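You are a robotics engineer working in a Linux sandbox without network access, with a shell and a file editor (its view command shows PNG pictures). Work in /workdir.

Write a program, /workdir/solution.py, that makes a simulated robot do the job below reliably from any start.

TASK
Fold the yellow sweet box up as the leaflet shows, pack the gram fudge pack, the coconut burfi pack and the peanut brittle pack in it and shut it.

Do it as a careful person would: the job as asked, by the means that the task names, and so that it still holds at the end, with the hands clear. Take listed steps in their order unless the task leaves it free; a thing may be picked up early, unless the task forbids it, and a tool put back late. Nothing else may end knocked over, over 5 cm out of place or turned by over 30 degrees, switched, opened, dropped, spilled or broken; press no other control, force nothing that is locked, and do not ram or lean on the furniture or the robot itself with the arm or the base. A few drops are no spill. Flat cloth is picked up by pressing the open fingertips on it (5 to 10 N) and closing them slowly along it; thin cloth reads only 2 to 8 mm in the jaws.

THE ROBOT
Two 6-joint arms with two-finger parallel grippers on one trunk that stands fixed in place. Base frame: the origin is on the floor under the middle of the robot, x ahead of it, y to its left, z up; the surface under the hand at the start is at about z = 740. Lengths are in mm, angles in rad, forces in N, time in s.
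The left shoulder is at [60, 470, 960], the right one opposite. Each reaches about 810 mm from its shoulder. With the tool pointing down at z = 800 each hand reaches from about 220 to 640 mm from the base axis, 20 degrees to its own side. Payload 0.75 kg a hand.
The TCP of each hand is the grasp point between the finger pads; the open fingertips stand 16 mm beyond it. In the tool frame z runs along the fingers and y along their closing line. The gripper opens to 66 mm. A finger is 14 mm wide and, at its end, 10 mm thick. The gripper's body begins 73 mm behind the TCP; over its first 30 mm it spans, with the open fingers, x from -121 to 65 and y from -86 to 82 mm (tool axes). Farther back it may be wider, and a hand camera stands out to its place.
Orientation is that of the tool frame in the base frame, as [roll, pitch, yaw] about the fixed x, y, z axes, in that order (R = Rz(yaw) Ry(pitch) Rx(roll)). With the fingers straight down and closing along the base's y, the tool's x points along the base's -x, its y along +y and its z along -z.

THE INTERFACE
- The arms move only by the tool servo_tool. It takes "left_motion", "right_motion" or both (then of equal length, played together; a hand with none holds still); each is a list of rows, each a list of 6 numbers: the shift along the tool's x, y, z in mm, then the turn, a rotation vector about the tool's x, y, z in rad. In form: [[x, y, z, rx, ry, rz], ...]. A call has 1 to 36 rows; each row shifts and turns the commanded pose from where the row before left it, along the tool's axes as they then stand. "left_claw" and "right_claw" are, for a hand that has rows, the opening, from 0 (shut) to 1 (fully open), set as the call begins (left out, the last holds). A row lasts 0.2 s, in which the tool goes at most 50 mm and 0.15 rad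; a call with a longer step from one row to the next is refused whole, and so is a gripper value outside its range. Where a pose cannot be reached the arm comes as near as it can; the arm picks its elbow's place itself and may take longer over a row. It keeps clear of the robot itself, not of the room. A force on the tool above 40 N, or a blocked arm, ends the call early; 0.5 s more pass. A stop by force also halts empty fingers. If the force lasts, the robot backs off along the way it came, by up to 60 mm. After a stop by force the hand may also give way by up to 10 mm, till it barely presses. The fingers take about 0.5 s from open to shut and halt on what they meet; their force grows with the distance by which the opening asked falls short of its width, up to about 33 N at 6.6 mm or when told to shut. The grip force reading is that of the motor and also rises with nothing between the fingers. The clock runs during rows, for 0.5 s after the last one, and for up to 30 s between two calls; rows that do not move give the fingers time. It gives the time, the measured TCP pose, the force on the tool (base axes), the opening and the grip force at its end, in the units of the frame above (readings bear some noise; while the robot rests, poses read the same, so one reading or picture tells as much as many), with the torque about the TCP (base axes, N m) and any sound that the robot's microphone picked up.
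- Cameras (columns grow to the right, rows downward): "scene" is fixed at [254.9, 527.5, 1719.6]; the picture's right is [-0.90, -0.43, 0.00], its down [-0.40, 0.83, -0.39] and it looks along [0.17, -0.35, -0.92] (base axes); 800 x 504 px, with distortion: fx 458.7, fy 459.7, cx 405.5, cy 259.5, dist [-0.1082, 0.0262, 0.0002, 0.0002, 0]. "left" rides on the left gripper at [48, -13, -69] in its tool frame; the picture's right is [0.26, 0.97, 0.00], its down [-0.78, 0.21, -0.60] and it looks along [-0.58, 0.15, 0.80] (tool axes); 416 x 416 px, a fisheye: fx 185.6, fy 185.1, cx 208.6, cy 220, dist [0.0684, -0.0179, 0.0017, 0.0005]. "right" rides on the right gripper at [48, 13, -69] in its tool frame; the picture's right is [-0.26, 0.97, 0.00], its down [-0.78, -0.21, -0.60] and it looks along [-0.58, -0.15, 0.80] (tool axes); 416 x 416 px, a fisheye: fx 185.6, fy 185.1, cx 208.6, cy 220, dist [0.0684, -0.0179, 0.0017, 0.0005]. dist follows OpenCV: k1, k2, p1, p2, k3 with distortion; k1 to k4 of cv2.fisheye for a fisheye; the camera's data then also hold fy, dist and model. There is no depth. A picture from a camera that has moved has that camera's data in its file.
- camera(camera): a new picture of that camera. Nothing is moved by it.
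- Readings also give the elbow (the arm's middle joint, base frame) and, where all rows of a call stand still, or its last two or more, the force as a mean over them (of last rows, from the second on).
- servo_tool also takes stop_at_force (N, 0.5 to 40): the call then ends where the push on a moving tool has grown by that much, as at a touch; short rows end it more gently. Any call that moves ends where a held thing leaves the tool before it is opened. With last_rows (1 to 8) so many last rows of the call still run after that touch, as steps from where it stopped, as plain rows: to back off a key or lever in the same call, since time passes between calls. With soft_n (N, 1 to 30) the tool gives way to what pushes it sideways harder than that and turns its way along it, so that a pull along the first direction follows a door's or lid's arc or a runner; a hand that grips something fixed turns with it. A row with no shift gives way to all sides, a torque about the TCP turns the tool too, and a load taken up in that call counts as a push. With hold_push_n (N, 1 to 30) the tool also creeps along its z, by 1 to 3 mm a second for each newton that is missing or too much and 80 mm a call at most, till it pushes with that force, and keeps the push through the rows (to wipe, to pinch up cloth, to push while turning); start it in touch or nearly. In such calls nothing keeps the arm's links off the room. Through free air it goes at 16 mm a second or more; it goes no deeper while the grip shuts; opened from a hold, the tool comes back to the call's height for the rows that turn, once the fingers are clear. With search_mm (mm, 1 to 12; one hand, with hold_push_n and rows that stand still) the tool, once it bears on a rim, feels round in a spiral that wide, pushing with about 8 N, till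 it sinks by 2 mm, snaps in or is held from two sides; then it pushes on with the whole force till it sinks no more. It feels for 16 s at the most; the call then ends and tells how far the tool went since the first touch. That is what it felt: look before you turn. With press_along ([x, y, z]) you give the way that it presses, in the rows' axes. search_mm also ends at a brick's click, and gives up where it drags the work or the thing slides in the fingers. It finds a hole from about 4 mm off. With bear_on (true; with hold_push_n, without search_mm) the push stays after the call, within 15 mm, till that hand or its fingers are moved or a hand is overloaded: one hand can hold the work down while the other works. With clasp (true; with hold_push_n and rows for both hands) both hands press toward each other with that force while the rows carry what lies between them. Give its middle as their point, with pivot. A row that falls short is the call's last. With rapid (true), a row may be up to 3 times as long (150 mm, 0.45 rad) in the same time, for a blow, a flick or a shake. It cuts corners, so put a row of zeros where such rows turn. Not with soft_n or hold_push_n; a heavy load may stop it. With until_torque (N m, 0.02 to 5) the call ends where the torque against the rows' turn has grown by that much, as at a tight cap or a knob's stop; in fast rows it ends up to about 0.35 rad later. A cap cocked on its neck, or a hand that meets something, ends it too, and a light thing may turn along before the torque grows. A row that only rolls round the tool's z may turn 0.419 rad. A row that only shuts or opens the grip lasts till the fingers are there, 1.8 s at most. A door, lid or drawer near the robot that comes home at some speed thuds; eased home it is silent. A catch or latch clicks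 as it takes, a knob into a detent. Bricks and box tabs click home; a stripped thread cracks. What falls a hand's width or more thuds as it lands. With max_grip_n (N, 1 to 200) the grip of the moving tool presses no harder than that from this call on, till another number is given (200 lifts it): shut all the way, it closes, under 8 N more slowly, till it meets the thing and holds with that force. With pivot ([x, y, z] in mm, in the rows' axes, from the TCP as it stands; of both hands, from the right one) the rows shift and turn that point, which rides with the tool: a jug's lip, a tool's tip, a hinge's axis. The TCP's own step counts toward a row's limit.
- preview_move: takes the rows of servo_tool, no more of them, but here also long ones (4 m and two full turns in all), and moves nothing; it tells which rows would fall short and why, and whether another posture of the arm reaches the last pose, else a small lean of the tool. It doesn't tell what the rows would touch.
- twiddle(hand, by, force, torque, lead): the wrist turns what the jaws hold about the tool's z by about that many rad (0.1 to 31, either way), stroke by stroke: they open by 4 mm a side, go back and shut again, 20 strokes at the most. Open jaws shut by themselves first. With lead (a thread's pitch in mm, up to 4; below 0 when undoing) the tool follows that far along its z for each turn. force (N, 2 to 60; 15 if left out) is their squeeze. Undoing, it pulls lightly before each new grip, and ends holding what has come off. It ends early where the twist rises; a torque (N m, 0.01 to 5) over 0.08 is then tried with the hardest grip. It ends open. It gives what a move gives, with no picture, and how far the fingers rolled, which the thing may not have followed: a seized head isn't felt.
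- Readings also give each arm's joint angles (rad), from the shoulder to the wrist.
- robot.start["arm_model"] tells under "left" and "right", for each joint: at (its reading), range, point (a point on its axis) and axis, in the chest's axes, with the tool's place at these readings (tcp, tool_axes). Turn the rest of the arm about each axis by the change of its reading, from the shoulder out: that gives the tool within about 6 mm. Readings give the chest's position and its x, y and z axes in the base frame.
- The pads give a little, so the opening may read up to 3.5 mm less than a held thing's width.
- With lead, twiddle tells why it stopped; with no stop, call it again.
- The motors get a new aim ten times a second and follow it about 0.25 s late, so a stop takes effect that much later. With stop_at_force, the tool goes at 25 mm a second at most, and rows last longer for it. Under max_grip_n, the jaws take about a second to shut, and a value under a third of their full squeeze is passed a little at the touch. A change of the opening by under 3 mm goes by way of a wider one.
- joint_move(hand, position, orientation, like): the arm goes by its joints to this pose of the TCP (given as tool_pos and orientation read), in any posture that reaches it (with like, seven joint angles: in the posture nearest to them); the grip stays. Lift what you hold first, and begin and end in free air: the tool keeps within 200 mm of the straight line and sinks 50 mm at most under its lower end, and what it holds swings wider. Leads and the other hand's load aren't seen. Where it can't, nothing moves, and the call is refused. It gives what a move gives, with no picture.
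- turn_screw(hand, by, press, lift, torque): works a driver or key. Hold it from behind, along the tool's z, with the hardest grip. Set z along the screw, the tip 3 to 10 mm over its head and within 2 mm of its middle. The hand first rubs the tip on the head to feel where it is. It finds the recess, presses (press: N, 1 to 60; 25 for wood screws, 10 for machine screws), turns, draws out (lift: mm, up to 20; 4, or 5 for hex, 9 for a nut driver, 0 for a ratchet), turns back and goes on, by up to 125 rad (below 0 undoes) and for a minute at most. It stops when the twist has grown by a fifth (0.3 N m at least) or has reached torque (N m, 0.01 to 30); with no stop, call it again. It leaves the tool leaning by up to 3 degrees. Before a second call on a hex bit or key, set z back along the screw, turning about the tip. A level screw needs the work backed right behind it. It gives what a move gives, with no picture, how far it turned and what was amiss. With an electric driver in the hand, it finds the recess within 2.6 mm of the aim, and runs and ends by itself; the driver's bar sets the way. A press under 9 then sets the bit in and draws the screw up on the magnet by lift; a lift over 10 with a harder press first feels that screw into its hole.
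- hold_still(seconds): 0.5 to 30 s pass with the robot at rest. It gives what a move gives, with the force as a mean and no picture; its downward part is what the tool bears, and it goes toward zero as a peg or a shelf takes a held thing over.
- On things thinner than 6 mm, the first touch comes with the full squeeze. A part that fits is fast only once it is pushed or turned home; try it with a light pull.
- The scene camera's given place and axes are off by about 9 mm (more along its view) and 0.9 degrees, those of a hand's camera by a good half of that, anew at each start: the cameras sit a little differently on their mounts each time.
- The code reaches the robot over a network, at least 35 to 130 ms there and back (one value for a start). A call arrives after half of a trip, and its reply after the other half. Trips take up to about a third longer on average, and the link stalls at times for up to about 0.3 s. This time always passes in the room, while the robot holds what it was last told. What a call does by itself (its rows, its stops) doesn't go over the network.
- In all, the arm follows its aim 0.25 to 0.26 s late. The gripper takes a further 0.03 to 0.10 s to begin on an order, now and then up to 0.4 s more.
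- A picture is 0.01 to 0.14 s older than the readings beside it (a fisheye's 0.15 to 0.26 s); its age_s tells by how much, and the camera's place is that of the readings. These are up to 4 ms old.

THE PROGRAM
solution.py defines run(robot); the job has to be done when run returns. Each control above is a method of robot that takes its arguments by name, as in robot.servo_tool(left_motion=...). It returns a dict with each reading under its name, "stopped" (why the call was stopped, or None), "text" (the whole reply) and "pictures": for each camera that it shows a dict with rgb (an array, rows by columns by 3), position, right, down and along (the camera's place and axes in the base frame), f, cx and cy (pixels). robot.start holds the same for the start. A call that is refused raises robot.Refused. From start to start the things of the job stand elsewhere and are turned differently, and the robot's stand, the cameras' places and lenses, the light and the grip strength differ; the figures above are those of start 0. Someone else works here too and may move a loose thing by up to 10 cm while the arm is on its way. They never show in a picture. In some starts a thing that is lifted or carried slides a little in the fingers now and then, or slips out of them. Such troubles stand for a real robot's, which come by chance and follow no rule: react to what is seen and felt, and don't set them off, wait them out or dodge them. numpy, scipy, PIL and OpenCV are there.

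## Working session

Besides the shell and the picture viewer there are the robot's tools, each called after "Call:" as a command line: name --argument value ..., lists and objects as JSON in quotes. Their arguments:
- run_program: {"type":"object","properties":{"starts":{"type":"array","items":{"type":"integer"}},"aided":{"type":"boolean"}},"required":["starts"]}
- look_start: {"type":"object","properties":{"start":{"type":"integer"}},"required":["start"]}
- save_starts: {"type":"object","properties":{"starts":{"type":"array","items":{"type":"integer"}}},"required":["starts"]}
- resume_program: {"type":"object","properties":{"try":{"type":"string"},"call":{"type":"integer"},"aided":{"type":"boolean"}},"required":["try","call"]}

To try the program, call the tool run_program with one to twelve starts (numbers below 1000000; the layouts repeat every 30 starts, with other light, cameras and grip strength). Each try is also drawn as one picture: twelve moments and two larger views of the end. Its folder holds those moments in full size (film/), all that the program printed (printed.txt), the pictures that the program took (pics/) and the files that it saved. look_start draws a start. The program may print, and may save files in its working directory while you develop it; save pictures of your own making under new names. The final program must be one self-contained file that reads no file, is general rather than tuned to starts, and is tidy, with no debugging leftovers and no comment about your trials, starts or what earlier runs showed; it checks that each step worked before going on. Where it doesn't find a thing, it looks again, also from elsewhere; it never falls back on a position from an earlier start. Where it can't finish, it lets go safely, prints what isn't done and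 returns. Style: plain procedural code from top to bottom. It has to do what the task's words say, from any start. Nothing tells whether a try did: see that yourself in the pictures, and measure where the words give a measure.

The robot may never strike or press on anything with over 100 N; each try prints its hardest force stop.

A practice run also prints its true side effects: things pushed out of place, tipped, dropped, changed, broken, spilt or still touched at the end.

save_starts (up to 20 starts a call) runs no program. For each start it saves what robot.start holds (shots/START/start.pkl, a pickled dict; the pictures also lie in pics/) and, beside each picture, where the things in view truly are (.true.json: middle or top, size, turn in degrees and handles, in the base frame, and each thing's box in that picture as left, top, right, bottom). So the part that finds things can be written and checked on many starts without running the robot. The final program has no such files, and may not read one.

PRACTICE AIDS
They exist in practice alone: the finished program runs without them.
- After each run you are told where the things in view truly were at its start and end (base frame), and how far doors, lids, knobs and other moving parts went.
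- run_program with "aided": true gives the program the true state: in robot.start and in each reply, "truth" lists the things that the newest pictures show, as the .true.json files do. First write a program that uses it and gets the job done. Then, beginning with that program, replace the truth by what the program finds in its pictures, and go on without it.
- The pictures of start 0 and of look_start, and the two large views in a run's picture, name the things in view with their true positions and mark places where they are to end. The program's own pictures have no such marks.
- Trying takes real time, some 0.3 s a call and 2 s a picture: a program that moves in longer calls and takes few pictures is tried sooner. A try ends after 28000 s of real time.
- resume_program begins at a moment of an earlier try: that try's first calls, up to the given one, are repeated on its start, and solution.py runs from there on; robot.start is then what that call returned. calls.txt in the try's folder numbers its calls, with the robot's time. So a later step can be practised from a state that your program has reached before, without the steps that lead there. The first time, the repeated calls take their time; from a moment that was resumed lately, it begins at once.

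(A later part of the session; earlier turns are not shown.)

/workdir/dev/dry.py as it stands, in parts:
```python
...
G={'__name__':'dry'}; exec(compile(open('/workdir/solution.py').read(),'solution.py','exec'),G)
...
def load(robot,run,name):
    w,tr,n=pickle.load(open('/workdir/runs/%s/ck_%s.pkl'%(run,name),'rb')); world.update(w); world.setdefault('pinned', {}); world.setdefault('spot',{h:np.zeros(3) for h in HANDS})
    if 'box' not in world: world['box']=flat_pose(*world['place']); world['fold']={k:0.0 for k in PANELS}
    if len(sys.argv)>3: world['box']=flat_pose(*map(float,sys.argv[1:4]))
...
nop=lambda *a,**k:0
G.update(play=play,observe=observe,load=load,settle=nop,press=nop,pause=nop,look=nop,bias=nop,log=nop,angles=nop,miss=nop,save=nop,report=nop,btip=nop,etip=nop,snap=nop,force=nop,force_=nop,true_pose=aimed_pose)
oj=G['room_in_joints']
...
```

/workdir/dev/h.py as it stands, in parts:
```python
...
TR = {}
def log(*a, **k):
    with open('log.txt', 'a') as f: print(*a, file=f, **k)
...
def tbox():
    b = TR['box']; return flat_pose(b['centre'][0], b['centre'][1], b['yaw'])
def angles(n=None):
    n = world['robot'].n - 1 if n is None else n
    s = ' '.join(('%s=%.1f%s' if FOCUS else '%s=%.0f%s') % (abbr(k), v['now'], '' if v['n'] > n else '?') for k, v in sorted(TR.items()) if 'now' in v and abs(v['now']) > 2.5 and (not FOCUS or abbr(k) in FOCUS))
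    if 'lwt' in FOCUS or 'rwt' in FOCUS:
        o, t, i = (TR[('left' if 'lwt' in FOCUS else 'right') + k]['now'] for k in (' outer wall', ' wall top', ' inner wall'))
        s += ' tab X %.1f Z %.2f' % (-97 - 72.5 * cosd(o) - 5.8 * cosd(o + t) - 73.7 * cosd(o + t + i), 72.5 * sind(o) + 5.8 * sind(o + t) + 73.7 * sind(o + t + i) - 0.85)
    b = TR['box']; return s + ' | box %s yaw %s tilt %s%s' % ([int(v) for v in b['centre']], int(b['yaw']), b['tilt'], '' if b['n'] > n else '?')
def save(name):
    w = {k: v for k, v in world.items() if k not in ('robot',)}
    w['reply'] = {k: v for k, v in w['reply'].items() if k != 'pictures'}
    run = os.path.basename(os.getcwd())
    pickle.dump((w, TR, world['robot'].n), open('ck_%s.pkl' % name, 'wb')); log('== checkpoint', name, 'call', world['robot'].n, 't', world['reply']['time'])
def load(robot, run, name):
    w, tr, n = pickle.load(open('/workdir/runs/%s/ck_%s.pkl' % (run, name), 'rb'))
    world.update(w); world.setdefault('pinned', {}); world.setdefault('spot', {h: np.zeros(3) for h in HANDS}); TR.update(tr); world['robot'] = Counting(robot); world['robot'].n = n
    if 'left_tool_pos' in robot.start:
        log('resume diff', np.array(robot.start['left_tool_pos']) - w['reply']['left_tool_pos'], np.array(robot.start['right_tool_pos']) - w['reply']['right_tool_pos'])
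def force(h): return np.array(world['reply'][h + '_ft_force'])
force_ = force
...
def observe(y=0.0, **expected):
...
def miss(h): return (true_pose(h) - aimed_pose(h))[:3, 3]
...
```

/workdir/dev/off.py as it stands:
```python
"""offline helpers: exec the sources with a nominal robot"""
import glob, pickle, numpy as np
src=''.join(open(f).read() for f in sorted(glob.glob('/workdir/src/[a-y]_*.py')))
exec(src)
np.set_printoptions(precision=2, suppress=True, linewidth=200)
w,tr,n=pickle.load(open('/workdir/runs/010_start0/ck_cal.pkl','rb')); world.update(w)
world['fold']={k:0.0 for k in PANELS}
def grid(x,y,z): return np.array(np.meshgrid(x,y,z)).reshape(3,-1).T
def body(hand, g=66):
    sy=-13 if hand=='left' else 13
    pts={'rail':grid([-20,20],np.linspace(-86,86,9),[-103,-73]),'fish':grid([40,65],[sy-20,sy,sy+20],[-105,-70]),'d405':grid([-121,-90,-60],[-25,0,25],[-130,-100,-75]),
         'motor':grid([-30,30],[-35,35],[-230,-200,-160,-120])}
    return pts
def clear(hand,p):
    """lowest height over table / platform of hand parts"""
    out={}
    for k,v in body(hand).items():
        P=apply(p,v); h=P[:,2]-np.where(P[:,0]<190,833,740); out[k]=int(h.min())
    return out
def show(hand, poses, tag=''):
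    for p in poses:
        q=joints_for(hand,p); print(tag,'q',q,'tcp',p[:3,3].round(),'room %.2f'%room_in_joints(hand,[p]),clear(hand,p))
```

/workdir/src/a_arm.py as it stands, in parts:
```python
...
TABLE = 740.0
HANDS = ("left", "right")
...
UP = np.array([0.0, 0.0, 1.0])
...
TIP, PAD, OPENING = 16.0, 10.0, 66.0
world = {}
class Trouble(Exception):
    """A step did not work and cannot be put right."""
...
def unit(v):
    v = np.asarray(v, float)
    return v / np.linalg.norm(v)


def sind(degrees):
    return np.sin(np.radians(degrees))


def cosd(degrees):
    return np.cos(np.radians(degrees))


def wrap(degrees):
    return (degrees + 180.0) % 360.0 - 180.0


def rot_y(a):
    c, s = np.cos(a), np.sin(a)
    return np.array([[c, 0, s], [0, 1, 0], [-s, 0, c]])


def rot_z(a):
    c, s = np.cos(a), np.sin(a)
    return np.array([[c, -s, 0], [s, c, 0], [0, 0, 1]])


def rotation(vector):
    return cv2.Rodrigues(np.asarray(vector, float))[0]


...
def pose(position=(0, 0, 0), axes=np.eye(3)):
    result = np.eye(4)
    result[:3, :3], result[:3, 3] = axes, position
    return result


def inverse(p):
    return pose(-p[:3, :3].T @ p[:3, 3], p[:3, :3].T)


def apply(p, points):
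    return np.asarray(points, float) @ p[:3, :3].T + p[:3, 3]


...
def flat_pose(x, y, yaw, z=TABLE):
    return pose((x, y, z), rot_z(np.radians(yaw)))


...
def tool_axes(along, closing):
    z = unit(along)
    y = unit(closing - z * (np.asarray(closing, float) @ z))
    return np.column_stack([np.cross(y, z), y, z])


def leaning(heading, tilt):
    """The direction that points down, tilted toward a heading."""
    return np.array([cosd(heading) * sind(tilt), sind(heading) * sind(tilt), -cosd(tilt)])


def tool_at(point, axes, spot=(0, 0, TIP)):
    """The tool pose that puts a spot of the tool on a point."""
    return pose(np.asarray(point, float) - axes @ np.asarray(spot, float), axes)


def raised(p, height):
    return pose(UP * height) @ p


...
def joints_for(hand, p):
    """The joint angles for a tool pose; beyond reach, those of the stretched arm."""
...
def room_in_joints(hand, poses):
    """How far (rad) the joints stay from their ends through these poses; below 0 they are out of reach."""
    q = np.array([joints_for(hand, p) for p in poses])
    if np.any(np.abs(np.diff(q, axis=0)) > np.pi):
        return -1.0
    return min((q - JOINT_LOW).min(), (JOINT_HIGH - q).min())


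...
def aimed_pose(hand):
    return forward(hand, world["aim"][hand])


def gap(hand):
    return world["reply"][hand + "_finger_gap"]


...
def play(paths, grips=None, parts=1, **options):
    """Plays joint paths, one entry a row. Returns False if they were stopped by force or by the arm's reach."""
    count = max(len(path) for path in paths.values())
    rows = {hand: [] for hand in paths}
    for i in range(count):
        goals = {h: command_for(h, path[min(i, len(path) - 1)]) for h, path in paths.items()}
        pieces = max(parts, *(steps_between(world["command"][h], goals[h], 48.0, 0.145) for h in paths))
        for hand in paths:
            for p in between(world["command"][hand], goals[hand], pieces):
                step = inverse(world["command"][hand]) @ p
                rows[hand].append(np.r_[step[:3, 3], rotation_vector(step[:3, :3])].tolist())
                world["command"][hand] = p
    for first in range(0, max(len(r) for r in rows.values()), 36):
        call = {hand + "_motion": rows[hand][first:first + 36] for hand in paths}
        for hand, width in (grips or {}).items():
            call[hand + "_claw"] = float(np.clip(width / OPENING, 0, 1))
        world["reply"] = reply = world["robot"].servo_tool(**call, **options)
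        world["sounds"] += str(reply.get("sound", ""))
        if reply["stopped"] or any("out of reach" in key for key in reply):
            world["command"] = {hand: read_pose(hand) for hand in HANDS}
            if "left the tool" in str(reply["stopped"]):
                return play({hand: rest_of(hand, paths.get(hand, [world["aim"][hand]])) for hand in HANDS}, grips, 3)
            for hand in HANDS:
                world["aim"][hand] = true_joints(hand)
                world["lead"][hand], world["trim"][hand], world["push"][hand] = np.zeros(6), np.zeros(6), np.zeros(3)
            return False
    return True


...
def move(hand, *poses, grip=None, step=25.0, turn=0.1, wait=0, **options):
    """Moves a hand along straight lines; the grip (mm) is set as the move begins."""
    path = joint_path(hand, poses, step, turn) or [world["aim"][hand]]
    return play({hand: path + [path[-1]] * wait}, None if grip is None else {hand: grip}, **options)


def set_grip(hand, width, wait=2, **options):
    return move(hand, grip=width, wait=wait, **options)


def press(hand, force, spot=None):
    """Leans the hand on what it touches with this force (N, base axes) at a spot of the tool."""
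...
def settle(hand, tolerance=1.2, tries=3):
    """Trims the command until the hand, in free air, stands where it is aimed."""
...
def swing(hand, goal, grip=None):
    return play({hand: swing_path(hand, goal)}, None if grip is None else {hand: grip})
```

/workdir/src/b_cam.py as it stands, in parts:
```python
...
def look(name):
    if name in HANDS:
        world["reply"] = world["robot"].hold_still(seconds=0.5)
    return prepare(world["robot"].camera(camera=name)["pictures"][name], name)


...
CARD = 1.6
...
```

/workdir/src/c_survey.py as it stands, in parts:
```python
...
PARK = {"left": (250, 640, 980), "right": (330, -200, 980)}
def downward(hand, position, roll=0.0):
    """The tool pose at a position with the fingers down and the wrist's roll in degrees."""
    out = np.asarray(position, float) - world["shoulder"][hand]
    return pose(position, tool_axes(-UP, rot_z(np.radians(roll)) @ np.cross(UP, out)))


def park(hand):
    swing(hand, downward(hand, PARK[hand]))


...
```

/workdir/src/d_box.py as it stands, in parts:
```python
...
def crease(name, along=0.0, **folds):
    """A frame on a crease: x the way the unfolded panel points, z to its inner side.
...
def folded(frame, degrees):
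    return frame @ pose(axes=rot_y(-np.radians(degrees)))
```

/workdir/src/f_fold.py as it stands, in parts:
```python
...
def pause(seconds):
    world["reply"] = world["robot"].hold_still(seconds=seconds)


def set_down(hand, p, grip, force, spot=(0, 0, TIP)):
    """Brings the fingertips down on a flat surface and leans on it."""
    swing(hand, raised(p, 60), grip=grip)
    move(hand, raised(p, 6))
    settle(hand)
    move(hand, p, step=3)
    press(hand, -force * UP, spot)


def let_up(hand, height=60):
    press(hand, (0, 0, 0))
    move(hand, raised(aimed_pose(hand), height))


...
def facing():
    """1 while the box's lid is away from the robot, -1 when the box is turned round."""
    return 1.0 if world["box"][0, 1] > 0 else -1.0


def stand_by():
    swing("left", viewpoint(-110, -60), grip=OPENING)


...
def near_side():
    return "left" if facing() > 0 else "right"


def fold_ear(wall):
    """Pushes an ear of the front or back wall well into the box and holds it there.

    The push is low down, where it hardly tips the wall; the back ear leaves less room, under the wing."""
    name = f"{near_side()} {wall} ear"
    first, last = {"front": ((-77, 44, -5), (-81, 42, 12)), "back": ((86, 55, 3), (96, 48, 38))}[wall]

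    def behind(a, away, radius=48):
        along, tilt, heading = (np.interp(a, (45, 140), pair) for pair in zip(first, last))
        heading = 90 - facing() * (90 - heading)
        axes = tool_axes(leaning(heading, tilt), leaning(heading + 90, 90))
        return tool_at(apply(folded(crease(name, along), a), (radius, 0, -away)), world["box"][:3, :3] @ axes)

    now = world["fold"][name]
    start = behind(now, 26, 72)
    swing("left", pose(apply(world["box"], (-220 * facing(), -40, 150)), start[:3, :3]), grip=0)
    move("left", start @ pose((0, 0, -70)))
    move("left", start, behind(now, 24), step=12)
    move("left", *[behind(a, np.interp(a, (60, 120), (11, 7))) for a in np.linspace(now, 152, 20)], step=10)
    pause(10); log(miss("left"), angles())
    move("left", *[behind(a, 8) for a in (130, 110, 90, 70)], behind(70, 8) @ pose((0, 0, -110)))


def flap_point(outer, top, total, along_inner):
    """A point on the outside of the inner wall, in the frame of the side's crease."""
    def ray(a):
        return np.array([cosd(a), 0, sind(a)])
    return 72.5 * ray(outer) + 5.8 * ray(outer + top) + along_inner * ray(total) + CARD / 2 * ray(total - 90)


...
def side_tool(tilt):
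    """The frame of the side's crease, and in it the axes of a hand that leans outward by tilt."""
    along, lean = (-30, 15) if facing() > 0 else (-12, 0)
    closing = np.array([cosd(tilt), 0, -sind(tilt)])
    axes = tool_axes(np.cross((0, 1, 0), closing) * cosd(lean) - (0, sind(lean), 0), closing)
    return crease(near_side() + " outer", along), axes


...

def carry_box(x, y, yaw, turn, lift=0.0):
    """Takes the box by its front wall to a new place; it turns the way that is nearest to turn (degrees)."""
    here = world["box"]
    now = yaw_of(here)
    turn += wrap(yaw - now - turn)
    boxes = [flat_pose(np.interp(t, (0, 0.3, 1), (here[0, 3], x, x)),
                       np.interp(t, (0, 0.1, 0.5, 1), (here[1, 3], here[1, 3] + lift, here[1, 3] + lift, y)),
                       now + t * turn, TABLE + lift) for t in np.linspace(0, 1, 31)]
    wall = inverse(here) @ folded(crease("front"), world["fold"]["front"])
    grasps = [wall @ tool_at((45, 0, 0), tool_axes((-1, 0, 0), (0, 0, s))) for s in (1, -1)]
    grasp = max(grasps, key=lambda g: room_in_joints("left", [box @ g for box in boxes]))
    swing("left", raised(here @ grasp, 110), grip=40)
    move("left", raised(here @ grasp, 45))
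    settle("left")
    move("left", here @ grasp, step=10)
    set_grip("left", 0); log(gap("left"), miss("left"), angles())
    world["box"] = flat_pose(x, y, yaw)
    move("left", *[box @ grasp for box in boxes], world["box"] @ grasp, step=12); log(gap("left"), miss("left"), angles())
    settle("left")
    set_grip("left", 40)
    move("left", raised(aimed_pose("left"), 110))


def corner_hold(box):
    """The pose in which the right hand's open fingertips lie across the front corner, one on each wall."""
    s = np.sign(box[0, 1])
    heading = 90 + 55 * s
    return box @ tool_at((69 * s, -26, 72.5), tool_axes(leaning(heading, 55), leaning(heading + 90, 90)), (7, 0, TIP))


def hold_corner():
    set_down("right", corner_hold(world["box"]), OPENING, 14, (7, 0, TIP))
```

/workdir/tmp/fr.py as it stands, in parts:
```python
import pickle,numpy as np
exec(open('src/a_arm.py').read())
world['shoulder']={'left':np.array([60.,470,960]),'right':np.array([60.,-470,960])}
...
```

```bash
cd /workdir; cat > tmp/reach.py <<'E'
exec(open('/workdir/dev/off.py').read())
import json, itertools
def best(hand,c,yaw):
    opts=[]
    for flip,tilt,side,skew,off in itertools.product((0,180),range(0,49,6),(0,-6,6,-12,12),(0,-15,15),(0,-12,-24)):
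        h=yaw+flip
        ax=tool_axes(leaning(h+skew,tilt),leaning(h+skew+90,90))
        ax=rotation(leaning(h+skew,90)*np.radians(side))@ax
        p=tool_at(np.r_[c,751]+off*leaning(h,90),ax,(0,0,10))
        if room_in_joints(hand,[p,raised(p,50)])>0.02: opts.append((tilt/48+abs(side)/4+abs(skew)/10+abs(off)/24,tilt,side,skew,off))
    return min(opts) if opts else None
for s in range(30):
    T={}
    for f in glob.glob(f'/workdir/shots/{s}/pics/*.true.json'):
        for t in json.load(open(f))['things']: T[t['name']]=t
    out=[]
    for n in ('gram fudge pack','coconut burfi pack','peanut brittle pack'):
        c=np.array(T[n]['centre'][:2]); y=T[n]['yaw']
        o=[(b,h[0]) for h in HANDS for b in [best(h,c,y)] if b]
        out.append('%s %.1f %s'%(min(o)[1],min(o)[0][0],min(o)[0][1:]) if o else 'NONE')
    print(s,' | '.join(out))
E
time python3 tmp/reach.py
```

```text
0 r 0.0 (0, 0, 0, 0) | r 0.1 (6, 0, 0, 0) | r 0.4 (18, 0, 0, 0)
1 l 0.0 (0, 0, 0, 0) | r 0.0 (0, 0, 0, 0) | r 0.0 (0, 0, 0, 0)
2 r 0.0 (0, 0, 0, 0) | r 0.0 (0, 0, 0, 0) | r 0.0 (0, 0, 0, 0)
3 r 0.0 (0, 0, 0, 0) | r 0.0 (0, 0, 0, 0) | l 0.5 (24, 0, 0, 0)
4 r 0.2 (12, 0, 0, 0) | r 0.4 (18, 0, 0, 0) | l 0.0 (0, 0, 0, 0)
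5 l 0.5 (24, 0, 0, 0) | r 0.0 (0, 0, 0, 0) | r 0.0 (0, 0, 0, 0)
6 r 0.0 (0, 0, 0, 0) | r 0.2 (12, 0, 0, 0) | r 2.4 (42, 0, -15, 0)
7 r 0.2 (12, 0, 0, 0) | r 0.0 (0, 0, 0, 0) | r 0.0 (0, 0, 0, 0)
8 r 0.0 (0, 0, 0, 0) | r 0.0 (0, 0, 0, 0) | r 0.0 (0, 0, 0, 0)
9 r 0.0 (0, 0, 0, 0) | r 0.0 (0, 0, 0, 0) | r 0.0 (0, 0, 0, 0)
10 l 0.0 (0, 0, 0, 0) | l 0.2 (12, 0, 0, 0) | r 0.1 (6, 0, 0, 0)
11 r 0.5 (24, 0, 0, 0) | r 0.1 (6, 0, 0, 0) | r 0.0 (0, 0, 0, 0)
12 r 0.0 (0, 0, 0, 0) | r 0.0 (0, 0, 0, 0) | r 0.0 (0, 0, 0, 0)
13 l 0.1 (6, 0, 0, 0) | r 0.4 (18, 0, 0, 0) | r 0.2 (12, 0, 0, 0)
14 r 0.0 (0, 0, 0, 0) | r 0.0 (0, 0, 0, 0) | r 0.1 (6, 0, 0, 0)
15 r 0.0 (0, 0, 0, 0) | r 0.0 (0, 0, 0, 0) | r 0.0 (0, 0, 0, 0)
16 r 3.0 (0, -12, 0, 0) | r 0.0 (0, 0, 0, 0) | r 0.0 (0, 0, 0, 0)
17 r 0.0 (0, 0, 0, 0) | r 0.0 (0, 0, 0, 0) | l 0.0 (0, 0, 0, 0)
18 r 0.1 (6, 0, 0, 0) | r 0.4 (18, 0, 0, 0) | r 0.8 (36, 0, 0, 0)
19 r 0.2 (12, 0, 0, 0) | r 0.1 (6, 0, 0, 0) | r 0.1 (6, 0, 0, 0)
20 r 0.0 (0, 0, 0, 0) | r 0.0 (0, 0, 0, 0) | r 0.0 (0, 0, 0, 0)
21 r 0.0 (0, 0, 0, 0) | r 0.1 (6, 0, 0, 0) | r 0.5 (24, 0, 0, 0)
22 r 0.0 (0, 0, 0, 0) | r 0.0 (0, 0, 0, 0) | l 0.8 (36, 0, 0, 0)
23 r 0.4 (18, 0, 0, 0) | r 0.2 (12, 0, 0, 0) | r 0.2 (12, 0, 0, 0)
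24 l 0.1 (6, 0, 0, 0) | r 0.0 (0, 0, 0, 0) | r 0.0 (0, 0, 0, 0)
25 l 2.0 (48, 0, 0, -24) | l 0.4 (18, 0, 0, 0) | l 0.0 (0, 0, 0, 0)
26 r 0.0 (0, 0, 0, 0) | l 0.8 (36, 0, 0, 0) | l 1.4 (42, 0, 0, -12)
27 r 0.4 (18, 0, 0, 0) | r 0.1 (6, 0, 0, 0) | r 0.0 (0, 0, 0, 0)
28 l 1.5 (48, 0, 0, -12) | r 0.0 (0, 0, 0, 0) | r 0.0 (0, 0, 0, 0)
29 l 0.9 (42, 0, 0, 0) | l 0.8 (36, 0, 0, 0) | r 0.0 (0, 0, 0, 0)
real	0m51.097s
user	0m50.951s
sys	0m0.228s
```

```bash
cd /workdir
python3 - <<'E'
s=open('src/a_arm.py').read()
s=s.replace('reply.get("sound", "")','reply.get("heard", "")')
open('src/a_arm.py','w').write(s)
s=open('src/f_fold.py').read()
a=s.index('def fold_ear(wall):'); b=s.index('def flap_point')
s=s[:a]+'''def fold_in(part, peak=152):
    """Pushes an ear or the wing of the near side well over and holds it there.

    The push is low down, where it hardly tips the wall or the lid that bears it."""
    name = f"{near_side()} {part}"
    first, last = {"front ear": ((-77, 44, -5), (-81, 42, 12)), "back ear": ((86, 55, 3), (96, 48, 38)),
                   "wing": ((183, 66, 0), (189, 66, 28))}[part]

    def behind(a, away, radius=48):
        along, tilt, heading = (np.interp(a, (45, 140), pair) for pair in zip(first, last))
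        heading = 90 - facing() * (90 - heading)
        axes = tool_axes(leaning(heading, tilt), leaning(heading + 90, 90))
        return tool_at(apply(folded(crease(name, along), a), (radius, 0, -away)), world["box"][:3, :3] @ axes)

    now = world["fold"][name]
    start = behind(now, 26, 72)
    swing("left", pose(apply(world["box"], (-220 * facing(), -40, 150)), start[:3, :3]), grip=0)
    move("left", start @ pose((0, 0, -70)))
    move("left", start, behind(now, 24), step=12)
    move("left", *[behind(a, np.interp(a, (60, 120), (11, 7))) for a in np.linspace(now, peak, 20)], step=10)
    pause(10); log(miss("left"), angles())
    move("left", *[behind(a, 8) for a in (130, 110, 90, 70)], behind(70, 8) @ pose((0, 0, -110)))


'''+s[b:]
s=s.replace('''def carry_box(''','''def seat_side():
    """Presses on the side wall's top, so that its tabs sit deep in their slots."""
    frame, axes = side_tool(0)
    set_down("left", frame @ tool_at((-4, 0, 73.5), axes, (7 * (facing() > 0), 0, TIP)), 0, 16); log(miss("left"), angles())
    let_up("left", 70)


def carry_box(''')
s=s.replace('''    set_down("right", corner_hold(world["box"]), OPENING, 14, (7, 0, TIP))
''','''    grasp = corner_hold(world["box"])
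    set_down("right", grasp, OPENING, 2, (7, 0, TIP))
    press("right", 4 * unit(grasp[:3, 2] * (1, 1, 0)) - 18 * UP)
''')
open('src/f_fold.py','w').write(s)
E
cat > src/g_pack.py <<'E'


# ---------------------------------------------------------------- packing

PACK = np.array([95.0, 42.0, 18.0])
HOLD = 56.0


def pack_grasp(tilt=0, shift=18, skew=0, side=0):
    """The tool pose on a pack, in the pack's frame; the hand leans along the pack, and a little across it if it must."""
    axes = rotation(leaning(skew, 90) * np.radians(side)) @ tool_axes(leaning(skew, tilt), leaning(skew + 90, 90))
    return tool_at((shift, 0, -5 + HOLD / 2 * abs(sind(side))), axes, (7, 0, TIP))


def both_ways(pack):
    return pack, pack @ pose(axes=rot_z(np.pi))


def within_reach(hand, grasp):
    return room_in_joints(hand, [grasp, raised(grasp, 60), grasp @ pose((0, 0, -90))]) > 0.02


def rest_place(hand):
    """Where a hand waits on its way between the tray and the box."""
    return downward(hand, (300, world["box"][1, 3] - 170, 960) if hand == "left" else PARK[hand])


def take(hand, grasp):
    """Takes the pack at this grasp and lifts it. Returns whether it is in the jaws."""
    swing(hand, grasp @ pose((0, 0, -90)), grip=HOLD + 4)
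    move(hand, grasp @ pose((0, 0, -35)))
    settle(hand)
    move(hand, grasp, step=8)
    set_grip(hand, 0); log('take', hand, miss(hand), gap(hand))
    move(hand, raised(grasp, 60), step=15)
    return holding(hand)


def holding(hand):
    return abs(gap(hand) - PACK[1]) < 6


def set_on_table(hand, release):
    swing(hand, raised(release, 60))
    move(hand, raised(release, 15))
    settle(hand)
    move(hand, raised(release, 1), step=5); log('set', miss(hand), gap(hand))
    set_grip(hand, HOLD + 4)
    move(hand, release @ pose((0, 0, -90)))


def bring_nearer(pack, spot):
    """Moves a pack to a spot where the left hand can take it upright."""
    options = sorted(((tilt / 48 + abs(side) / 4 + abs(skew) / 10 - shift / 24, tilt, shift, skew, side)
                      for tilt in range(0, 49, 6) for shift in (0, -12, -24)
                      for skew in (0, -15, 15) for side in (0, -6, 6, -12, 12)))
    for _, tilt, shift, skew, side in options:
        for hand in HANDS:
            out = np.asarray(spot) - world["shoulder"][hand][:2]
            there = flat_pose(*spot, np.degrees(np.arctan2(out[1], out[0])) + 25 * (hand == "left"), TABLE + PACK[2] / 2)
            release = there @ pack_grasp(tilt, shift)
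            for here in both_ways(pack):
                grasp = here @ pack_grasp(tilt, shift, skew, side)
                if within_reach(hand, grasp) and within_reach(hand, release):
                    swing(hand, rest_place(hand)); log('bring', hand, tilt, shift, skew, side)
                    if take(hand, grasp):
                        set_on_table(hand, release)
                    swing(hand, rest_place(hand), grip=OPENING)
                    return
    raise Trouble("a pack lies out of reach")


def in_slot(slot, x, height):
    """The tool pose that holds a pack over the box's floor, leaning away from the side wall and the lid."""
    lean = rot_y(np.radians(-15 * slot)) @ rot_z(-np.pi / 2)
    return world["box"] @ pose((x, 2, CARD + PACK[2] / 2 + height), lean) @ pack_grasp()


def put_in(pack, slot):
    """Puts a pack in the box on the left (-1), on the right (1) or between the two. Returns False if it is too far."""
    above = in_slot(0, 0, 100)
    grasps = [grasp for grasp in (p @ pack_grasp() for p in both_ways(pack)) if within_reach("left", grasp)]
    if not grasps:
        return False
    grasp = min(grasps, key=lambda g: np.abs(joints_for("left", g) - joints_for("left", above)).max())
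    swing("left", rest_place("left"))
    if take("left", grasp):
        swing("left", pose(rest_place("left")[:3, 3], above[:3, :3]))
        move("left", world["box"] @ pose((0, -40, 30)) @ inverse(world["box"]) @ above, above)
    if holding("left"):
        height = 8 if slot else 14
        move("left", in_slot(slot, 30 * slot, 50), in_slot(slot, 48 * slot, 28), step=12)
        settle("left")
        move("left", in_slot(slot, 52 * slot, height), step=5); log('in', miss("left"), force_("left"))
        set_grip("left", PACK[1] + 8)
        move("left", in_slot(slot, 42 * slot, 40), above, step=12)
    else:
        swing("left", rest_place("left"), grip=OPENING)
    stand_by()
    return True


# ---------------------------------------------------------------- shutting

def bend_tuck(peak=105):
    """Takes the tuck flap by its edge and folds it square; the spring left in it will hold the lid shut."""
    lid, now = world["fold"]["lid"], world["fold"]["tuck"]

    def grasp(a):
        axes = tool_axes((-cosd(30), -sind(30), 0), -UP)
        return folded(crease("tuck", -20, lid=lid), a) @ tool_at((48, 0, 0), axes, (0, 0, 7))

    move("left", raised(aimed_pose("left"), 130))
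    swing("left", grasp(now) @ pose((0, 0, -55)), grip=46)
    settle("left")
    move("left", grasp(now), step=8)
    set_grip("left", 0); log(gap("left"), miss("left"), angles())
    move("left", *map(grasp, np.linspace(now, peak, 22))); log(gap("left"), miss("left"), angles())
    pause(3)
    move("left", *map(grasp, np.linspace(peak, 58, 9)))
    set_grip("left", 46)
    move("left", aimed_pose("left") @ pose((0, 0, -90)))
    stand_by()


def shut_lid(bent=114):
    """One finger bends the tuck flap in, the other lies on the lid, and together they lead both into the box."""
    frame = crease("lid", 0, back=90)
    frame[:3, 3] = crease("lid")[:3, 3]
    start = world["fold"]["lid"] + world["fold"]["back"] - 90

    def on_tuck(lid, tuck):
        return apply(folded(folded(np.eye(4), lid) @ pose((119.8, 0, 0)), tuck), (43, 0, -CARD / 2))

    def fork(point, lean, width):
        axes = rot_y(-np.radians(lean)) @ tool_axes((-1, 0, 0), (0, 0, -1))
        return frame @ tool_at(point, axes, (0, -width / 2, TIP))

    way = [fork(on_tuck(start, a) + (PAD * max(0, cosd(a)), 0, 0), 0, OPENING)
           for a in np.linspace(world["fold"]["tuck"], bent, 12)]
    move("left", raised(aimed_pose("left"), 110))
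    swing("left", raised(way[0], 45), grip=OPENING)
    move("left", raised(way[0], 15))
    settle("left")
    move("left", *way, step=6); log(miss("left"), angles())
    for lid in np.linspace(start, 72, 9):
        lean = np.interp(lid, (start, 58, 72), (0, 20, 30))
        point = on_tuck(lid, bent)
        width = (apply(inverse(folded(np.eye(4), lid)), point)[2] + CARD / 2) / cosd(lid - lean)
        move("left", fork(point, lean, width), grip=width, step=8); log(round(lid), round(width), gap("left"), miss("left"), angles())
    closed = fork((CARD / 2, 0, 62 + OPENING + 8), 0, OPENING)
    move("left", raised(closed, 12), grip=OPENING, step=6); log(miss("left"), angles())
    move("left", raised(closed, -3), step=4); log(miss("left"), angles())
    press("left", -4 * UP, (0, OPENING / 2, TIP))
    pause(10); log(miss("left"), angles())
    let_up("left", 90)
    stand_by()
E
cat >> dev/h.py <<'E'
def true_packs():
    out = {}
    for n in ('gram fudge pack', 'coconut burfi pack', 'peanut brittle pack'):
        t = TR[n]; out[n] = world['bias'] @ flat_pose(t['centre'][0], t['centre'][1], t['yaw'], t['centre'][2])
    return out
def pack_log():
    log('  packs', *[(apply(inverse(tbox()), TR[n]['centre']).round(), int(wrap(TR[n]['yaw'] - TR['box']['yaw'])), TR[n]['tilt']) for n in ('gram fudge pack', 'coconut burfi pack', 'peanut brittle pack')])
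E
cat > dev/e24.py <<'E'
def run(robot):
    load(robot, '056_start0', 'side2')
    FOCUS[:] = 'bw fw lid rlw llw tf riw rwt row'.split()
    observe(right_outer=90)
    seat_side(); observe(right_outer=90)
    FOCUS[:] = 'bw fw lid rlw llw tf'.split()
    fold_in('wing', 158); observe(right_wing=90)
    let_up('right', 40); park('right')
    carry_box(400, 240, -90, 180, 20); observe()
    hold_corner(); observe(); log(miss('right'), force('right'))
    fold_in('wing', 158); observe(left_wing=90)
    let_up('right', 40); park('right')
    carry_box(400, 340, -90, 0, 10); observe()
    save('wings')
E
./b dev/e24.py; python3 dev/dry.py
```

```text
left carry_box:1018:284 room 0.53 {'rail/lid': 0, 'fish/lid': 10, 'd405/right wing': 1, 'motor/lid': 1, 'rail/right wing': 4, 'motor/tuck': 0, 'd405/lid': 0, 'd405/tuck': 0, 'rail/left wing': 0, 'd405/left wing': 1}
right hold_corner:1033>set_down:685>swing:329 room 0.14 {'finger/right wing': 3}
left look_round:753>swing:329 room 0.69 {'fish/other': 29}
left look_round:753>swing:329 room 0.69 {'fish/other': 29}
left carry_box:1018:284 room 0.43 {'rail/right wing': 4}
dry ok
```

```bash
cd /workdir; python3 - <<'E'
s=open('src/f_fold.py').read()
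s=s.replace('''def set_down(hand, p, grip, force, spot=(0, 0, TIP)):
    """Brings the fingertips down on a flat surface and leans on it."""
    swing(hand, raised(p, 60), grip=grip)
''','''def set_down(hand, p, grip, force, spot=(0, 0, TIP)):
    """Brings the fingertips down on a flat surface and leans on it."""
    swing(hand, raised(p @ pose((0, 0, -50)), 15), grip=grip)
''')
s=s.replace('''def let_up(hand, height=60):
    press(hand, (0, 0, 0))
    move(hand, raised(aimed_pose(hand), height))
''','''def let_up(hand, distance=50):
    press(hand, (0, 0, 0))
    lifted = raised(aimed_pose(hand), 15)
    move(hand, lifted, lifted @ pose((0, 0, -distance)))
''')
open('src/f_fold.py','w').write(s)
E
./b dev/e24.py; python3 dev/dry.py
```

```text
left carry_box:1019:284 room 0.53 {'rail/lid': 0, 'fish/lid': 10, 'd405/right wing': 1, 'motor/lid': 1, 'rail/right wing': 4, 'motor/tuck': 0, 'd405/lid': 0, 'd405/tuck': 0, 'rail/left wing': 0, 'd405/left wing': 1}
right hold_corner:1034>set_down:685>swing:329 room 0.05 {}
right hold_corner:1034>set_down:686:284 room 0.05 {}
left look_round:754>swing:329 room 0.69 {'fish/other': 29}
left look_round:754>swing:329 room 0.69 {'fish/other': 29}
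right let_up:695:284 room 0.05 {}
left carry_box:1019:284 room 0.43 {'rail/right wing': 4}
dry ok
```

Call:
resume_program --try "056_start0" --call 569 --aided true

```text
start 0: the program ran to its end; ended at 1159 s after 115 calls; force stops 0; side effects: none; picture: runs/057_start0/film.png
truly, at the start (base frame, mm): yellow sweet box middle [347.0, 310.0, 741.0], turned -107.0 degrees; gram fudge pack middle [419.0, -28.0, 753.0], turned -109.0 degrees; yellow sweet box inside top [351.0, 309.0, 742.0], turned -107.0 degrees; coconut burfi pack middle [489.0, -54.0, 753.0], turned -114.0 degrees; peanut brittle pack middle [559.0, -81.0, 753.0], turned -110.0 degrees; yellow sweet box back wall middle [440.0, 282.0, 741.0], turned to -0.0 degrees (shut 90.0, open 0.0); yellow sweet box front wall middle [254.0, 338.0, 741.0], turned to 0.0 degrees (shut 90.0, open 0.0); yellow sweet box left outer wall middle [385.0, 438.0, 741.0], turned to -0.0 degrees (shut 90.0, open 0.0); yellow sweet box left back ear middle [474.0, 399.0, 741.0], turned to 0.0 degrees (shut 90.0, open 0.0); yellow sweet box left front ear middle [290.0, 454.0, 741.0], turned to -0.0 degrees (shut 90.0, open 0.0); yellow sweet box left wall top middle [397.0, 476.0, 741.0], turned to 0.0 degrees (shut 90.0, open 0.0); yellow sweet box right outer wall middle [309.0, 182.0, 741.0], turned to 0.0 degrees (shut 90.0, open 0.0); yellow sweet box right back ear middle [404.0, 166.0, 741.0], turned to 0.0 degrees (shut 90.0, open 0.0); yellow sweet box right front ear middle [220.0, 221.0, 741.0], turned to -0.0 degrees (shut 90.0, open 0.0); yellow sweet box left inner wall middle [408.0, 512.0, 741.0], turned to 0.0 degrees (shut 90.0, open 0.0); yellow sweet box lid middle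 [532.0, 255.0, 741.0], turned to -0.0 degrees (shut 90.0, open 0.0)
truly, at the end (base frame, mm): yellow sweet box middle [401.0, 339.0, 741.0], turned -90.0 degrees; gram fudge pack middle [419.0, -28.0, 753.0], turned -109.0 degrees; yellow sweet box inside top [405.0, 339.0, 742.0], turned -90.0 degrees; coconut burfi pack middle [489.0, -54.0, 753.0], turned -114.0 degrees; peanut brittle pack middle [559.0, -81.0, 753.0], turned -110.0 degrees; yellow sweet box left wall top middle [400.0, 433.0, 813.0], turned to 95.4 degrees (shut 90.0, open 0.0); yellow sweet box left lid wing middle [474.0, 454.0, 874.0], turned to -8.4 degrees (shut 90.0, open 0.0); yellow sweet box left front ear middle [364.0, 433.0, 778.0], turned to 89.5 degrees (shut 90.0, open 0.0); yellow sweet box left inner wall middle [400.0, 430.0, 777.0], turned to 84.0 degrees (shut 90.0, open 0.0); yellow sweet box lid middle [470.0, 339.0, 873.0], turned to -0.2 degrees (shut 90.0, open 0.0); yellow sweet box tuck flap middle [477.0, 339.0, 966.0], turned to 0.0 degrees (shut 90.0, open 0.0); yellow sweet box front wall middle [337.0, 338.0, 777.0], turned to 85.7 degrees (shut 90.0, open 0.0); yellow sweet box back wall middle [464.0, 339.0, 778.0], turned to 86.4 degrees (shut 90.0, open 0.0); yellow sweet box right lid wing middle [444.0, 252.0, 876.0], turned to 89.7 degrees (shut 90.0, open 0.0); yellow sweet box right wall top middle [401.0, 244.0, 814.0], turned to 94.6 degrees (shut 90.0, open 0.0); yellow sweet box right front ear middle [365.0, 244.0, 778.0], turned to 89.5 degrees (shut 90.0, open 0.0)
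truly, parts that move: yellow sweet box back wall turns from 90 (shut) to 0 (open) degrees: -0 at the start, -0 to 86.5 on the way, 86.4 at the end; yellow sweet box front wall turns from 90 (shut) to 0 (open) degrees: 0 at the start, 0 to 86.6 on the way, 85.7 at the end; yellow sweet box left outer wall turns from 90 (shut) to 0 (open) degrees: -0 at the start, -0 to 89.6 on the way, 89.6 at the end; yellow sweet box left back ear turns from 90 (shut) to 0 (open) degrees: 0 at the start, 0 to 89.5 on the way, 89.5 at the end; yellow sweet box left front ear turns from 90 (shut) to 0 (open) degrees: -0 at the start, -0 to 89.5 on the way, 89.5 at the end; yellow sweet box left wall top turns from 90 (shut) to 0 (open) degrees: 0 at the start, 0 to 95.7 on the way, 95.4 at the end; yellow sweet box right outer wall turns from 90 (shut) to 0 (open) degrees: 0 at the start, 0 to 90.3 on the way, 89.6 at the end; yellow sweet box right back ear turns from 90 (shut) to 0 (open) degrees: 0 at the start, 0 to 90 on the way, 89.5 at the end
```

```bash
cd /workdir; ./lastlog 200
```

```text
## /workdir/runs/057_start0
resume diff [-0.4  0.5 -0.3] [0.  0.1 0.2]
obs1 bw=86.5 fw=86.3 llw=-9.1 riw=99.5 row=89.7? rwt=79.8 tab X -90.4 Z -0.98 | box [365, 211, 742] yaw 65 tilt 0
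[0.5 1.  0.9] bw=86.5? fw=86.3 llw=-9.1? riw=97.5 row=89.7 rwt=82.3 tab X -91.0 Z -1.24 | box [365, 211, 741] yaw 65 tilt 0
obs2 bw=86.5 fw=86.2 llw=-9.1 riw=96.3 row=89.6? rwt=83.1 tab X -90.5 Z -1.30 | box [365, 210, 742] yaw 65 tilt 0
[ 2.5 -1.3  2. ] bw=86.5? fw=86.0 llw=-9.1? lid=-4.8 rlw=151.2 | box [366, 210, 744] yaw 64 tilt 1
obs3 bw=86.4 fw=85.9 llw=-9.1 lid=-3.5 rlw=90.0 | box [365, 209, 743] yaw 64 tilt 1
2.3 [1.2 1.1 0.5] bw=86.4 fw=85.9 llw=-9.1? lid=-3.4? rlw=89.9? | box [365, 208, 741] yaw 64 tilt 0
2.3 [-0.7  0.7  0.3] bw=86.4 fw=85.8 llw=-9.1? lid=-3.4? rlw=89.9? | box [400, 243, 741] yaw -90 tilt 0
obs4 bw=86.4 fw=85.8 llw=-9.1 lid=-3.3 rlw=89.9 | box [400, 243, 741] yaw -90 tilt 0
obs5 bw=86.4 fw=85.8 llw=-9.1? lid=-3.3 rlw=89.9 | box [401, 241, 748] yaw -90 tilt 4
[ 1.7 -5.1 -1.6] [-2.3  4.2 19.7]
[ 0.4 -2.9 -1.3] bw=86.4? fw=85.8 llw=-8.3 rlw=89.8 | box [404, 237, 746] yaw -90 tilt 3
obs6 bw=86.4 fw=85.8 llw=-8.3 rlw=89.8 | box [404, 235, 746] yaw -89 tilt 3
1.8 [ 0.6  0.1 -1.4] bw=86.4 fw=85.8 llw=-8.3? rlw=89.8? | box [405, 233, 742] yaw -89 tilt 0
1.8 [-1.5 -1.6 -1.4] bw=86.4 fw=85.7 llw=-8.3? rlw=89.8? | box [400, 335, 742] yaw -90 tilt 0
obs7 bw=86.4 fw=85.7 llw=-8.4 rlw=89.7 | box [401, 339, 741] yaw -90 tilt 0
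== checkpoint wings call 684 t 1159.3
```

```bash
cd /workdir; grep -n "seat_side\|hold_corner" runs/057_start0/trace.txt | sed 's/  */ /g; s/\[ /[/g' | cut -c1-210; grep "fold_in" runs/057_start0/trace.txt | tail -5| sed 's/  */ /g; s/\[ /[/g' | cut -c1-200; grep -h "press" runs/053_start0/trace.txt | sed 's/  */ /g; s/\[ /[/g' | cut -c1-170; cat dev/e20.py
```

```text
4:578 l seat_side>set_down>swing 14 tip [90.3 -15. 139.3] miss [-2.7 -3. 0. ] F [0.4 -10.9 -1.2] g 0.3 bw=86.5 fw=86.3 llw=-9.1? riw=99.5 row=89.7 rwt=79.8 tab X -90.4 Z -0.98 | box [365, 211, 742] yaw 65 tilt 
5:579 l seat_side>set_down>move 3 tip [90. -14. 79.] miss [-3. -2. -1.3] F [-0.1 -0.8 4.1] g 0.3 bw=86.5? fw=86.3 llw=-9.1? riw=99.5 row=89.7 rwt=79.8 tab X -90.4 Z -0.98 | box [365, 211, 742] yaw 65 tilt 0
6:580 l seat_side>set_down>settle>move 1 tip [93.4 -13. 79.1] miss [0.4 -1. -1.2] F [-1.8 -10.2 -3.6] g 0.3 bw=86.5? fw=86.3 llw=-9.1? riw=99.5 row=89.7 rwt=79.8 tab X -90.4 Z -0.98 | box [365, 211, 742] yaw 65
7:581 l seat_side>set_down>settle>move 1 tip [93.9 -12.1 80.4] miss [0.9 -0.1 0.1] F [-0.3 -9. -4.6] g 0.3 bw=86.5? fw=86.3 llw=-9.1? riw=99.5 row=89.7 rwt=79.8 tab X -90.4 Z -0.98 | box [365, 211, 742] yaw 65 
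8:582 l seat_side>set_down>move 2 tip [94. -11.6 76.3] miss [1. 0.4 2. ] F [0.3 -2.6 5.8] g 0.3 bw=86.5? fw=86.3 llw=-9.1? riw=99.5 row=89.7 rwt=79.8 tab X -90.4 Z -0.98 | box [365, 211, 741] yaw 65 tilt 0
9:583 l seat_side>set_down>press 6 tip [94.1 -12.1 75.2] miss [1.2 -0.1 0.9] F [-0.2 2. 17.3] g 0.3 bw=86.5? fw=86.3 llw=-9.1? riw=97.5 row=89.7 rwt=82.3 tab X -91.0 Z -1.24 | box [365, 211, 741] yaw 65 tilt 0
10:584 l seat_side>let_up>press 6 tip [94.2 -12.2 75.7] miss [1.2 -0.2 1.4] F [-0.3 0.5 -5.3] g 0.3 bw=86.5? fw=86.3 llw=-9.1? riw=96.3 row=89.6 rwt=83.1 tab X -90.5 Z -1.30 | box [365, 211, 741] yaw 65 tilt 0
11:585 l seat_side>let_up>move 4 tip [95. -7.8 160.2] miss [1.1 3.8 0.9] F [0.8 -0.7 -6.5] g 0.3 bw=86.5 fw=86.3 llw=-9.1 riw=96.3 row=89.6? rwt=83.1 tab X -90.5 Z -1.30 | box [365, 210, 741] yaw 65 tilt 0
40:630 r hold_corner>set_down>swing 12 tip [101. -45.4 128.1] miss [1.7 1.8 6.2] F [11.2 -3.8 4.6] g 65.8 bw=86.4? fw=85.8 llw=-9.1 lid=-3.3? rlw=89.9 | box [400, 243, 741] yaw -90 tilt 0
41:631 r hold_corner>set_down>move 3 tip [66.3 -23.1 90.3] miss [0.7 0.6 6. ] F [13.6 -3.6 4.8] g 65.8 bw=86.4 fw=85.8 llw=-9.1 lid=-3.3 rlw=89.9 | box [400, 243, 741] yaw -90 tilt 0
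42:632 r hold_corner>set_down>settle>move 1 tip [65.5 -23.3 85.8] miss [-0.2 0.3 1.5] F [11.5 -3.1 5.1] g 65.8 bw=86.4 fw=85.8 llw=-9.1 lid=-3.3 rlw=89.9 | box [400, 243, 741] yaw -90 tilt 0
43:633 r hold_corner>set_down>settle>move 1 tip [64.7 -23.9 82.6] miss [-1. -0.3 -1.7] F [14.3 -2.4 7. ] g 65.8 bw=86.4 fw=85.8 llw=-9.1 lid=-3.3 rlw=89.9 | box [400, 243, 741] yaw -90 tilt 0
44:634 r hold_corner>set_down>settle>move 1 tip [65.9 -25.2 80.1] miss [0.1 -1.4 -4. ] F [-4.8 1.1 -5.2] g 65.8 bw=86.4 fw=85.8 llw=-9.1 lid=-3.3 rlw=89.9 | box [400, 243, 741] yaw -90 tilt 0
45:635 r hold_corner>set_down>move 2 tip [64.8 -23.7 80. ] miss [-0.9 0.1 1.8] F [10.1 -4. 6.9] g 65.8 bw=86.4 fw=85.8 llw=-9.1 lid=-3.3 rlw=89.9 | box [400, 243, 741] yaw -90 tilt 0
46:636 r hold_corner>set_down>press 2 tip [65. -23.3 79.5] miss [-0.7 0.4 1.2] F [-3.8 0.4 5.2] g 65.9 bw=86.4 fw=85.8 llw=-9.1 lid=-3.3 rlw=89.9 | box [400, 243, 741] yaw -90 tilt 0
47:637 r hold_corner>press 6 tip [70.1 -22.7 76.6] miss [4.1 0.9 -1.4] F [-6.3 -1.3 19.3] g 65.8 bw=86.4 fw=85.8 llw=-9.1? lid=-3.3 rlw=89.9 | box [400, 243, 748] yaw -90 tilt 4
647 l fold_in>swing 6 tip [-204.3 -41.2 142.5] miss [2. 0.9 -1.2] F [3.6 -3.3 3. ] g 0.0 bw=86.4 fw=85.8 llw=-9.1? lid=-3.3 rlw=89.8 | box [403, 240, 748] yaw -90 tilt 4
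648 l fold_in>move 6 tip [-218.9 105.3 147. ] miss [1.5 -1.1 0.5] F [3.9 -9.6 2.9] g 0.0 bw=86.4 fw=85.8 llw=-9.2 lid=-3.3 rlw=89.8 | box [403, 239, 748] yaw -90 tilt 4
649 l fold_in>move 9 tip [-130.9 101.8 120. ] miss [2.1 1.3 1.3] F [-3.4 10.2 -5.7] g 0.0 bw=86.4 fw=85.8 llw=-9.2 lid=-3.3? rlw=89.8 | box [403, 239, 747] yaw -90 tilt 4
650 l fold_in>move 21 tip [-46.8 43.6 130.2] miss [1.8 -1.3 -1. ] F [-1.8 -6.6 3.9] g 0.0 bw=86.4? fw=85.8 llw=-8.3 rlw=89.8 | box [404, 238, 747] yaw -90 tilt 4
652 l fold_in>move 12 tip [-210.9 15. 173.9] miss [5.2 1.2 0. ] F [1. -0.7 -5.1] g 0.0 bw=86.4 fw=85.8 llw=-8.3 rlw=89.8 | box [404, 236, 746] yaw -90 tilt 3
412 l press 3 tip [-88.8 -14.1 76.4] miss [-0.8 2.7 1.9] F [1.1 6.8 12.2] g 0.0 bw=86.6 fw=89.7 liw=96.8 low=89.7? lwt=82.6 tab X -90.5 Z -1.26 | box [460, 315, 741] yaw 
414 l press 3 tip [-89.1 -14.2 76.1] miss [-1.2 2.6 1.5] F [0.9 6.8 14.1] g 0.0 bw=86.6 fw=89.7 liw=94.7 low=89.7? lwt=85.4 tab X -91.3 Z -1.56 | box [460, 315, 741] yaw 
416 l press 3 tip [-89.5 -13.4 76.1] miss [-1.5 2.4 1.5] F [1.1 8.6 14.8] g 0.0 bw=86.6 fw=89.7 liw=93.6 low=89.7? lwt=85.8 tab X -90.4 Z -1.59 | box [459, 315, 741] yaw 
418 l press 3 tip [-89.8 -12.8 75.7] miss [-1.6 1.5 1.2] F [2.1 12.9 18.2] g 0.0 bw=86.6 fw=89.7 liw=91.4 low=89.7? lwt=89.0 tab X -91.7 Z -1.92 | box [459, 315, 742] yaw
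420 l press 3 tip [-90. -13.3 74.8] miss [-1.8 -0.8 0.3] F [1.9 18.9 24.2] g 0.0 bw=86.6 fw=89.7 liw=85.0 low=89.7? lwt=95.4 tab X -91.7 Z -2.57 | box [457, 315, 742] yaw
423 l let_up>press 8 tip [-89.6 -10.5 76.7] miss [-1.4 1.7 2.1] F [0.5 -0.4 -4.4] g 0.0 bw=86.6 fw=89.7 liw=84.7 low=89.7? lwt=95.7 tab X -91.7 Z -2.60 | box [457, 315, 7
def run(robot):
    load(robot, '046_start0', 'top'); observe()
    FOCUS[:] = 'liw lwt low'.split()
    roll_side(); observe(left_outer=90, left_top=90, left_inner=90)
    save('side')
```

```bash
cd /workdir
python3 - <<'E'
s=open('src/f_fold.py').read()
s=s.replace('"wing": ((183, 66, 0), (189, 66, 28))','"wing": ((196, 66, 0), (196, 66, 28))')
s=s.replace('''    frame, axes = side_tool(0)
    set_down("left", frame @ tool_at((-4, 0, 73.5), axes, (7 * (facing() > 0), 0, TIP)), 0, 16); log(miss("left"), angles())''','''    frame, axes = side_tool(-12)
    set_down("left", frame @ tool_at((-6, 0, 73.5), axes, (7 * (facing() > 0), 0, TIP)), 0, 16); log(miss("left"), angles())''')
s=s.replace('''    return box @ tool_at((69 * s, -26, 72.5), tool_axes''','''    middle = (72.7 * s, -30 - 72.2 * cosd(world["fold"]["front"]), 73)
    return box @ tool_at(middle, tool_axes''')
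open('src/f_fold.py','w').write(s)
E
cat > dev/e24.py <<'E'
def run(robot):
    load(robot, '056_start0', 'side2')
    FOCUS[:] = 'bw fw lid rlw llw tf riw rwt row'.split()
    observe(right_outer=90)
    seat_side(); observe(right_outer=90)
    FOCUS[:] = 'bw fw lid rlw llw tf'.split()
    fold_in('wing', 158); observe(right_wing=90)
    let_up('right', 40); park('right')
    carry_box(400, 230, -90, 180, 20); observe()
    hold_corner(); observe(); log(miss('right'), force('right'))
    fold_in('wing', 158); observe(left_wing=90)
    let_up('right', 40); park('right')
    carry_box(400, 340, -90, 0, 10); observe()
    save('wings')
    for slot, name in zip((-1, 1, 0), true_packs()):
        if not put_in(true_packs()[name], slot):
            bring_nearer(true_packs()[name], (330, 110)); look('scene'); look('left'); pack_log()
            put_in(true_packs()[name], slot)
        observe(); pack_log()
    save('packed')
    bend_tuck(); observe(tuck=55)
    save('tuck')
    shut_lid(); observe()
E
python3 - <<'E'
s=open('/workdir/dev/dry.py').read()
s=s.replace("w,tr,n=pickle.load(open('/workdir/runs/%s/ck_%s.pkl'%(run,name),'rb')); world.update(w);","w,tr,n=pickle.load(open('/workdir/runs/%s/ck_%s.pkl'%(run,name),'rb')); world.update(w); G['TR'].update(tr);")
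s=s.replace("force_=nop,","force_=nop,pack_log=nop,holding=lambda h:True,")
s=s.replace("oj=G[","""ob=G['bring_nearer']
def bn(pack,spot):
    ob(pack,spot)
    for n,p in G['true_packs']().items():
        if np.allclose(p,pack): G['TR'][n].update(centre=[*spot,749],yaw=65)
G['bring_nearer']=bn
oj=G[""")
open('/workdir/dev/dry.py','w').write(s)
E
./b dev/e24.py; python3 dev/dry.py | grep -v carry_box
```

```text
left seat_side:998>set_down:685>swing:329 room 0.83 {'rail/other': 11}
left seat_side:998>set_down:686:284 room 0.80 {'rail/other': 15}
left seat_side:999>let_up:695:284 room 0.82 {'rail/other': 9}
left look_round:754>swing:329 room 0.83 {'rail/other': 12}
right hold_corner:1035>set_down:685>swing:329 room 0.04 {}
right hold_corner:1035>set_down:686:284 room 0.04 {}
right hold_corner:1035>set_down:688:284 room 0.03 {}
left look_round:754>swing:329 room 0.67 {'fish/other': 29}
left look_round:754>swing:329 room 0.67 {'fish/other': 29}
right let_up:695:284 room 0.04 {}
left put_in:1128:284 room 0.30 {'rail/right wing': 11, 'rail/left wing': 9}
left put_in:1130:284 room 0.53 {'rail/left wing': 9}
left put_in:1131>set_grip:288:284 room 0.54 {'rail/left wing': 10}
left put_in:1132:284 room 0.25 {'rail/left wing': 9}
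left put_in:1135>stand_by:748>swing:329 room 0.36 {'finger/left wing': 10, 'd405/tuck': 0}
TROUBLE the left arm cannot reach where it is needed ['run:1323', 'put_in:1128', 'move:283', 'joint_path:229']
[ 0.4  0.2  2.1  0.   0.9 -2.8] [377. 340. 862.]
[ 0.4  0.2  2.1  0.1  0.8 -2.8] [377. 335. 852.]
[ 0.4  0.2  2.1  0.1  0.8 -2.9] [377. 329. 841.]
[ 0.3  0.2  2.1  0.2  0.8 -3. ] [377. 324. 831.]
[ 0.3  0.2  2.1  0.3  0.7 -3. ] [377. 318. 821.]
[ 0.3  0.3  2.2  0.4  0.7 -3.1] [377. 313. 811.]
[ 0.3  0.3  2.1  0.4  0.6 -3.1] [377. 307. 804.]
[ 0.3  0.3  2.1  0.4  0.6 -3.1] [377. 301. 797.]
[ 0.4  0.3  2.1  0.4  0.6 -3.1] [377. 295. 789.]
[ 0.4  0.3  2.1  0.4  0.6 -3.1] [377. 295. 789.]
```

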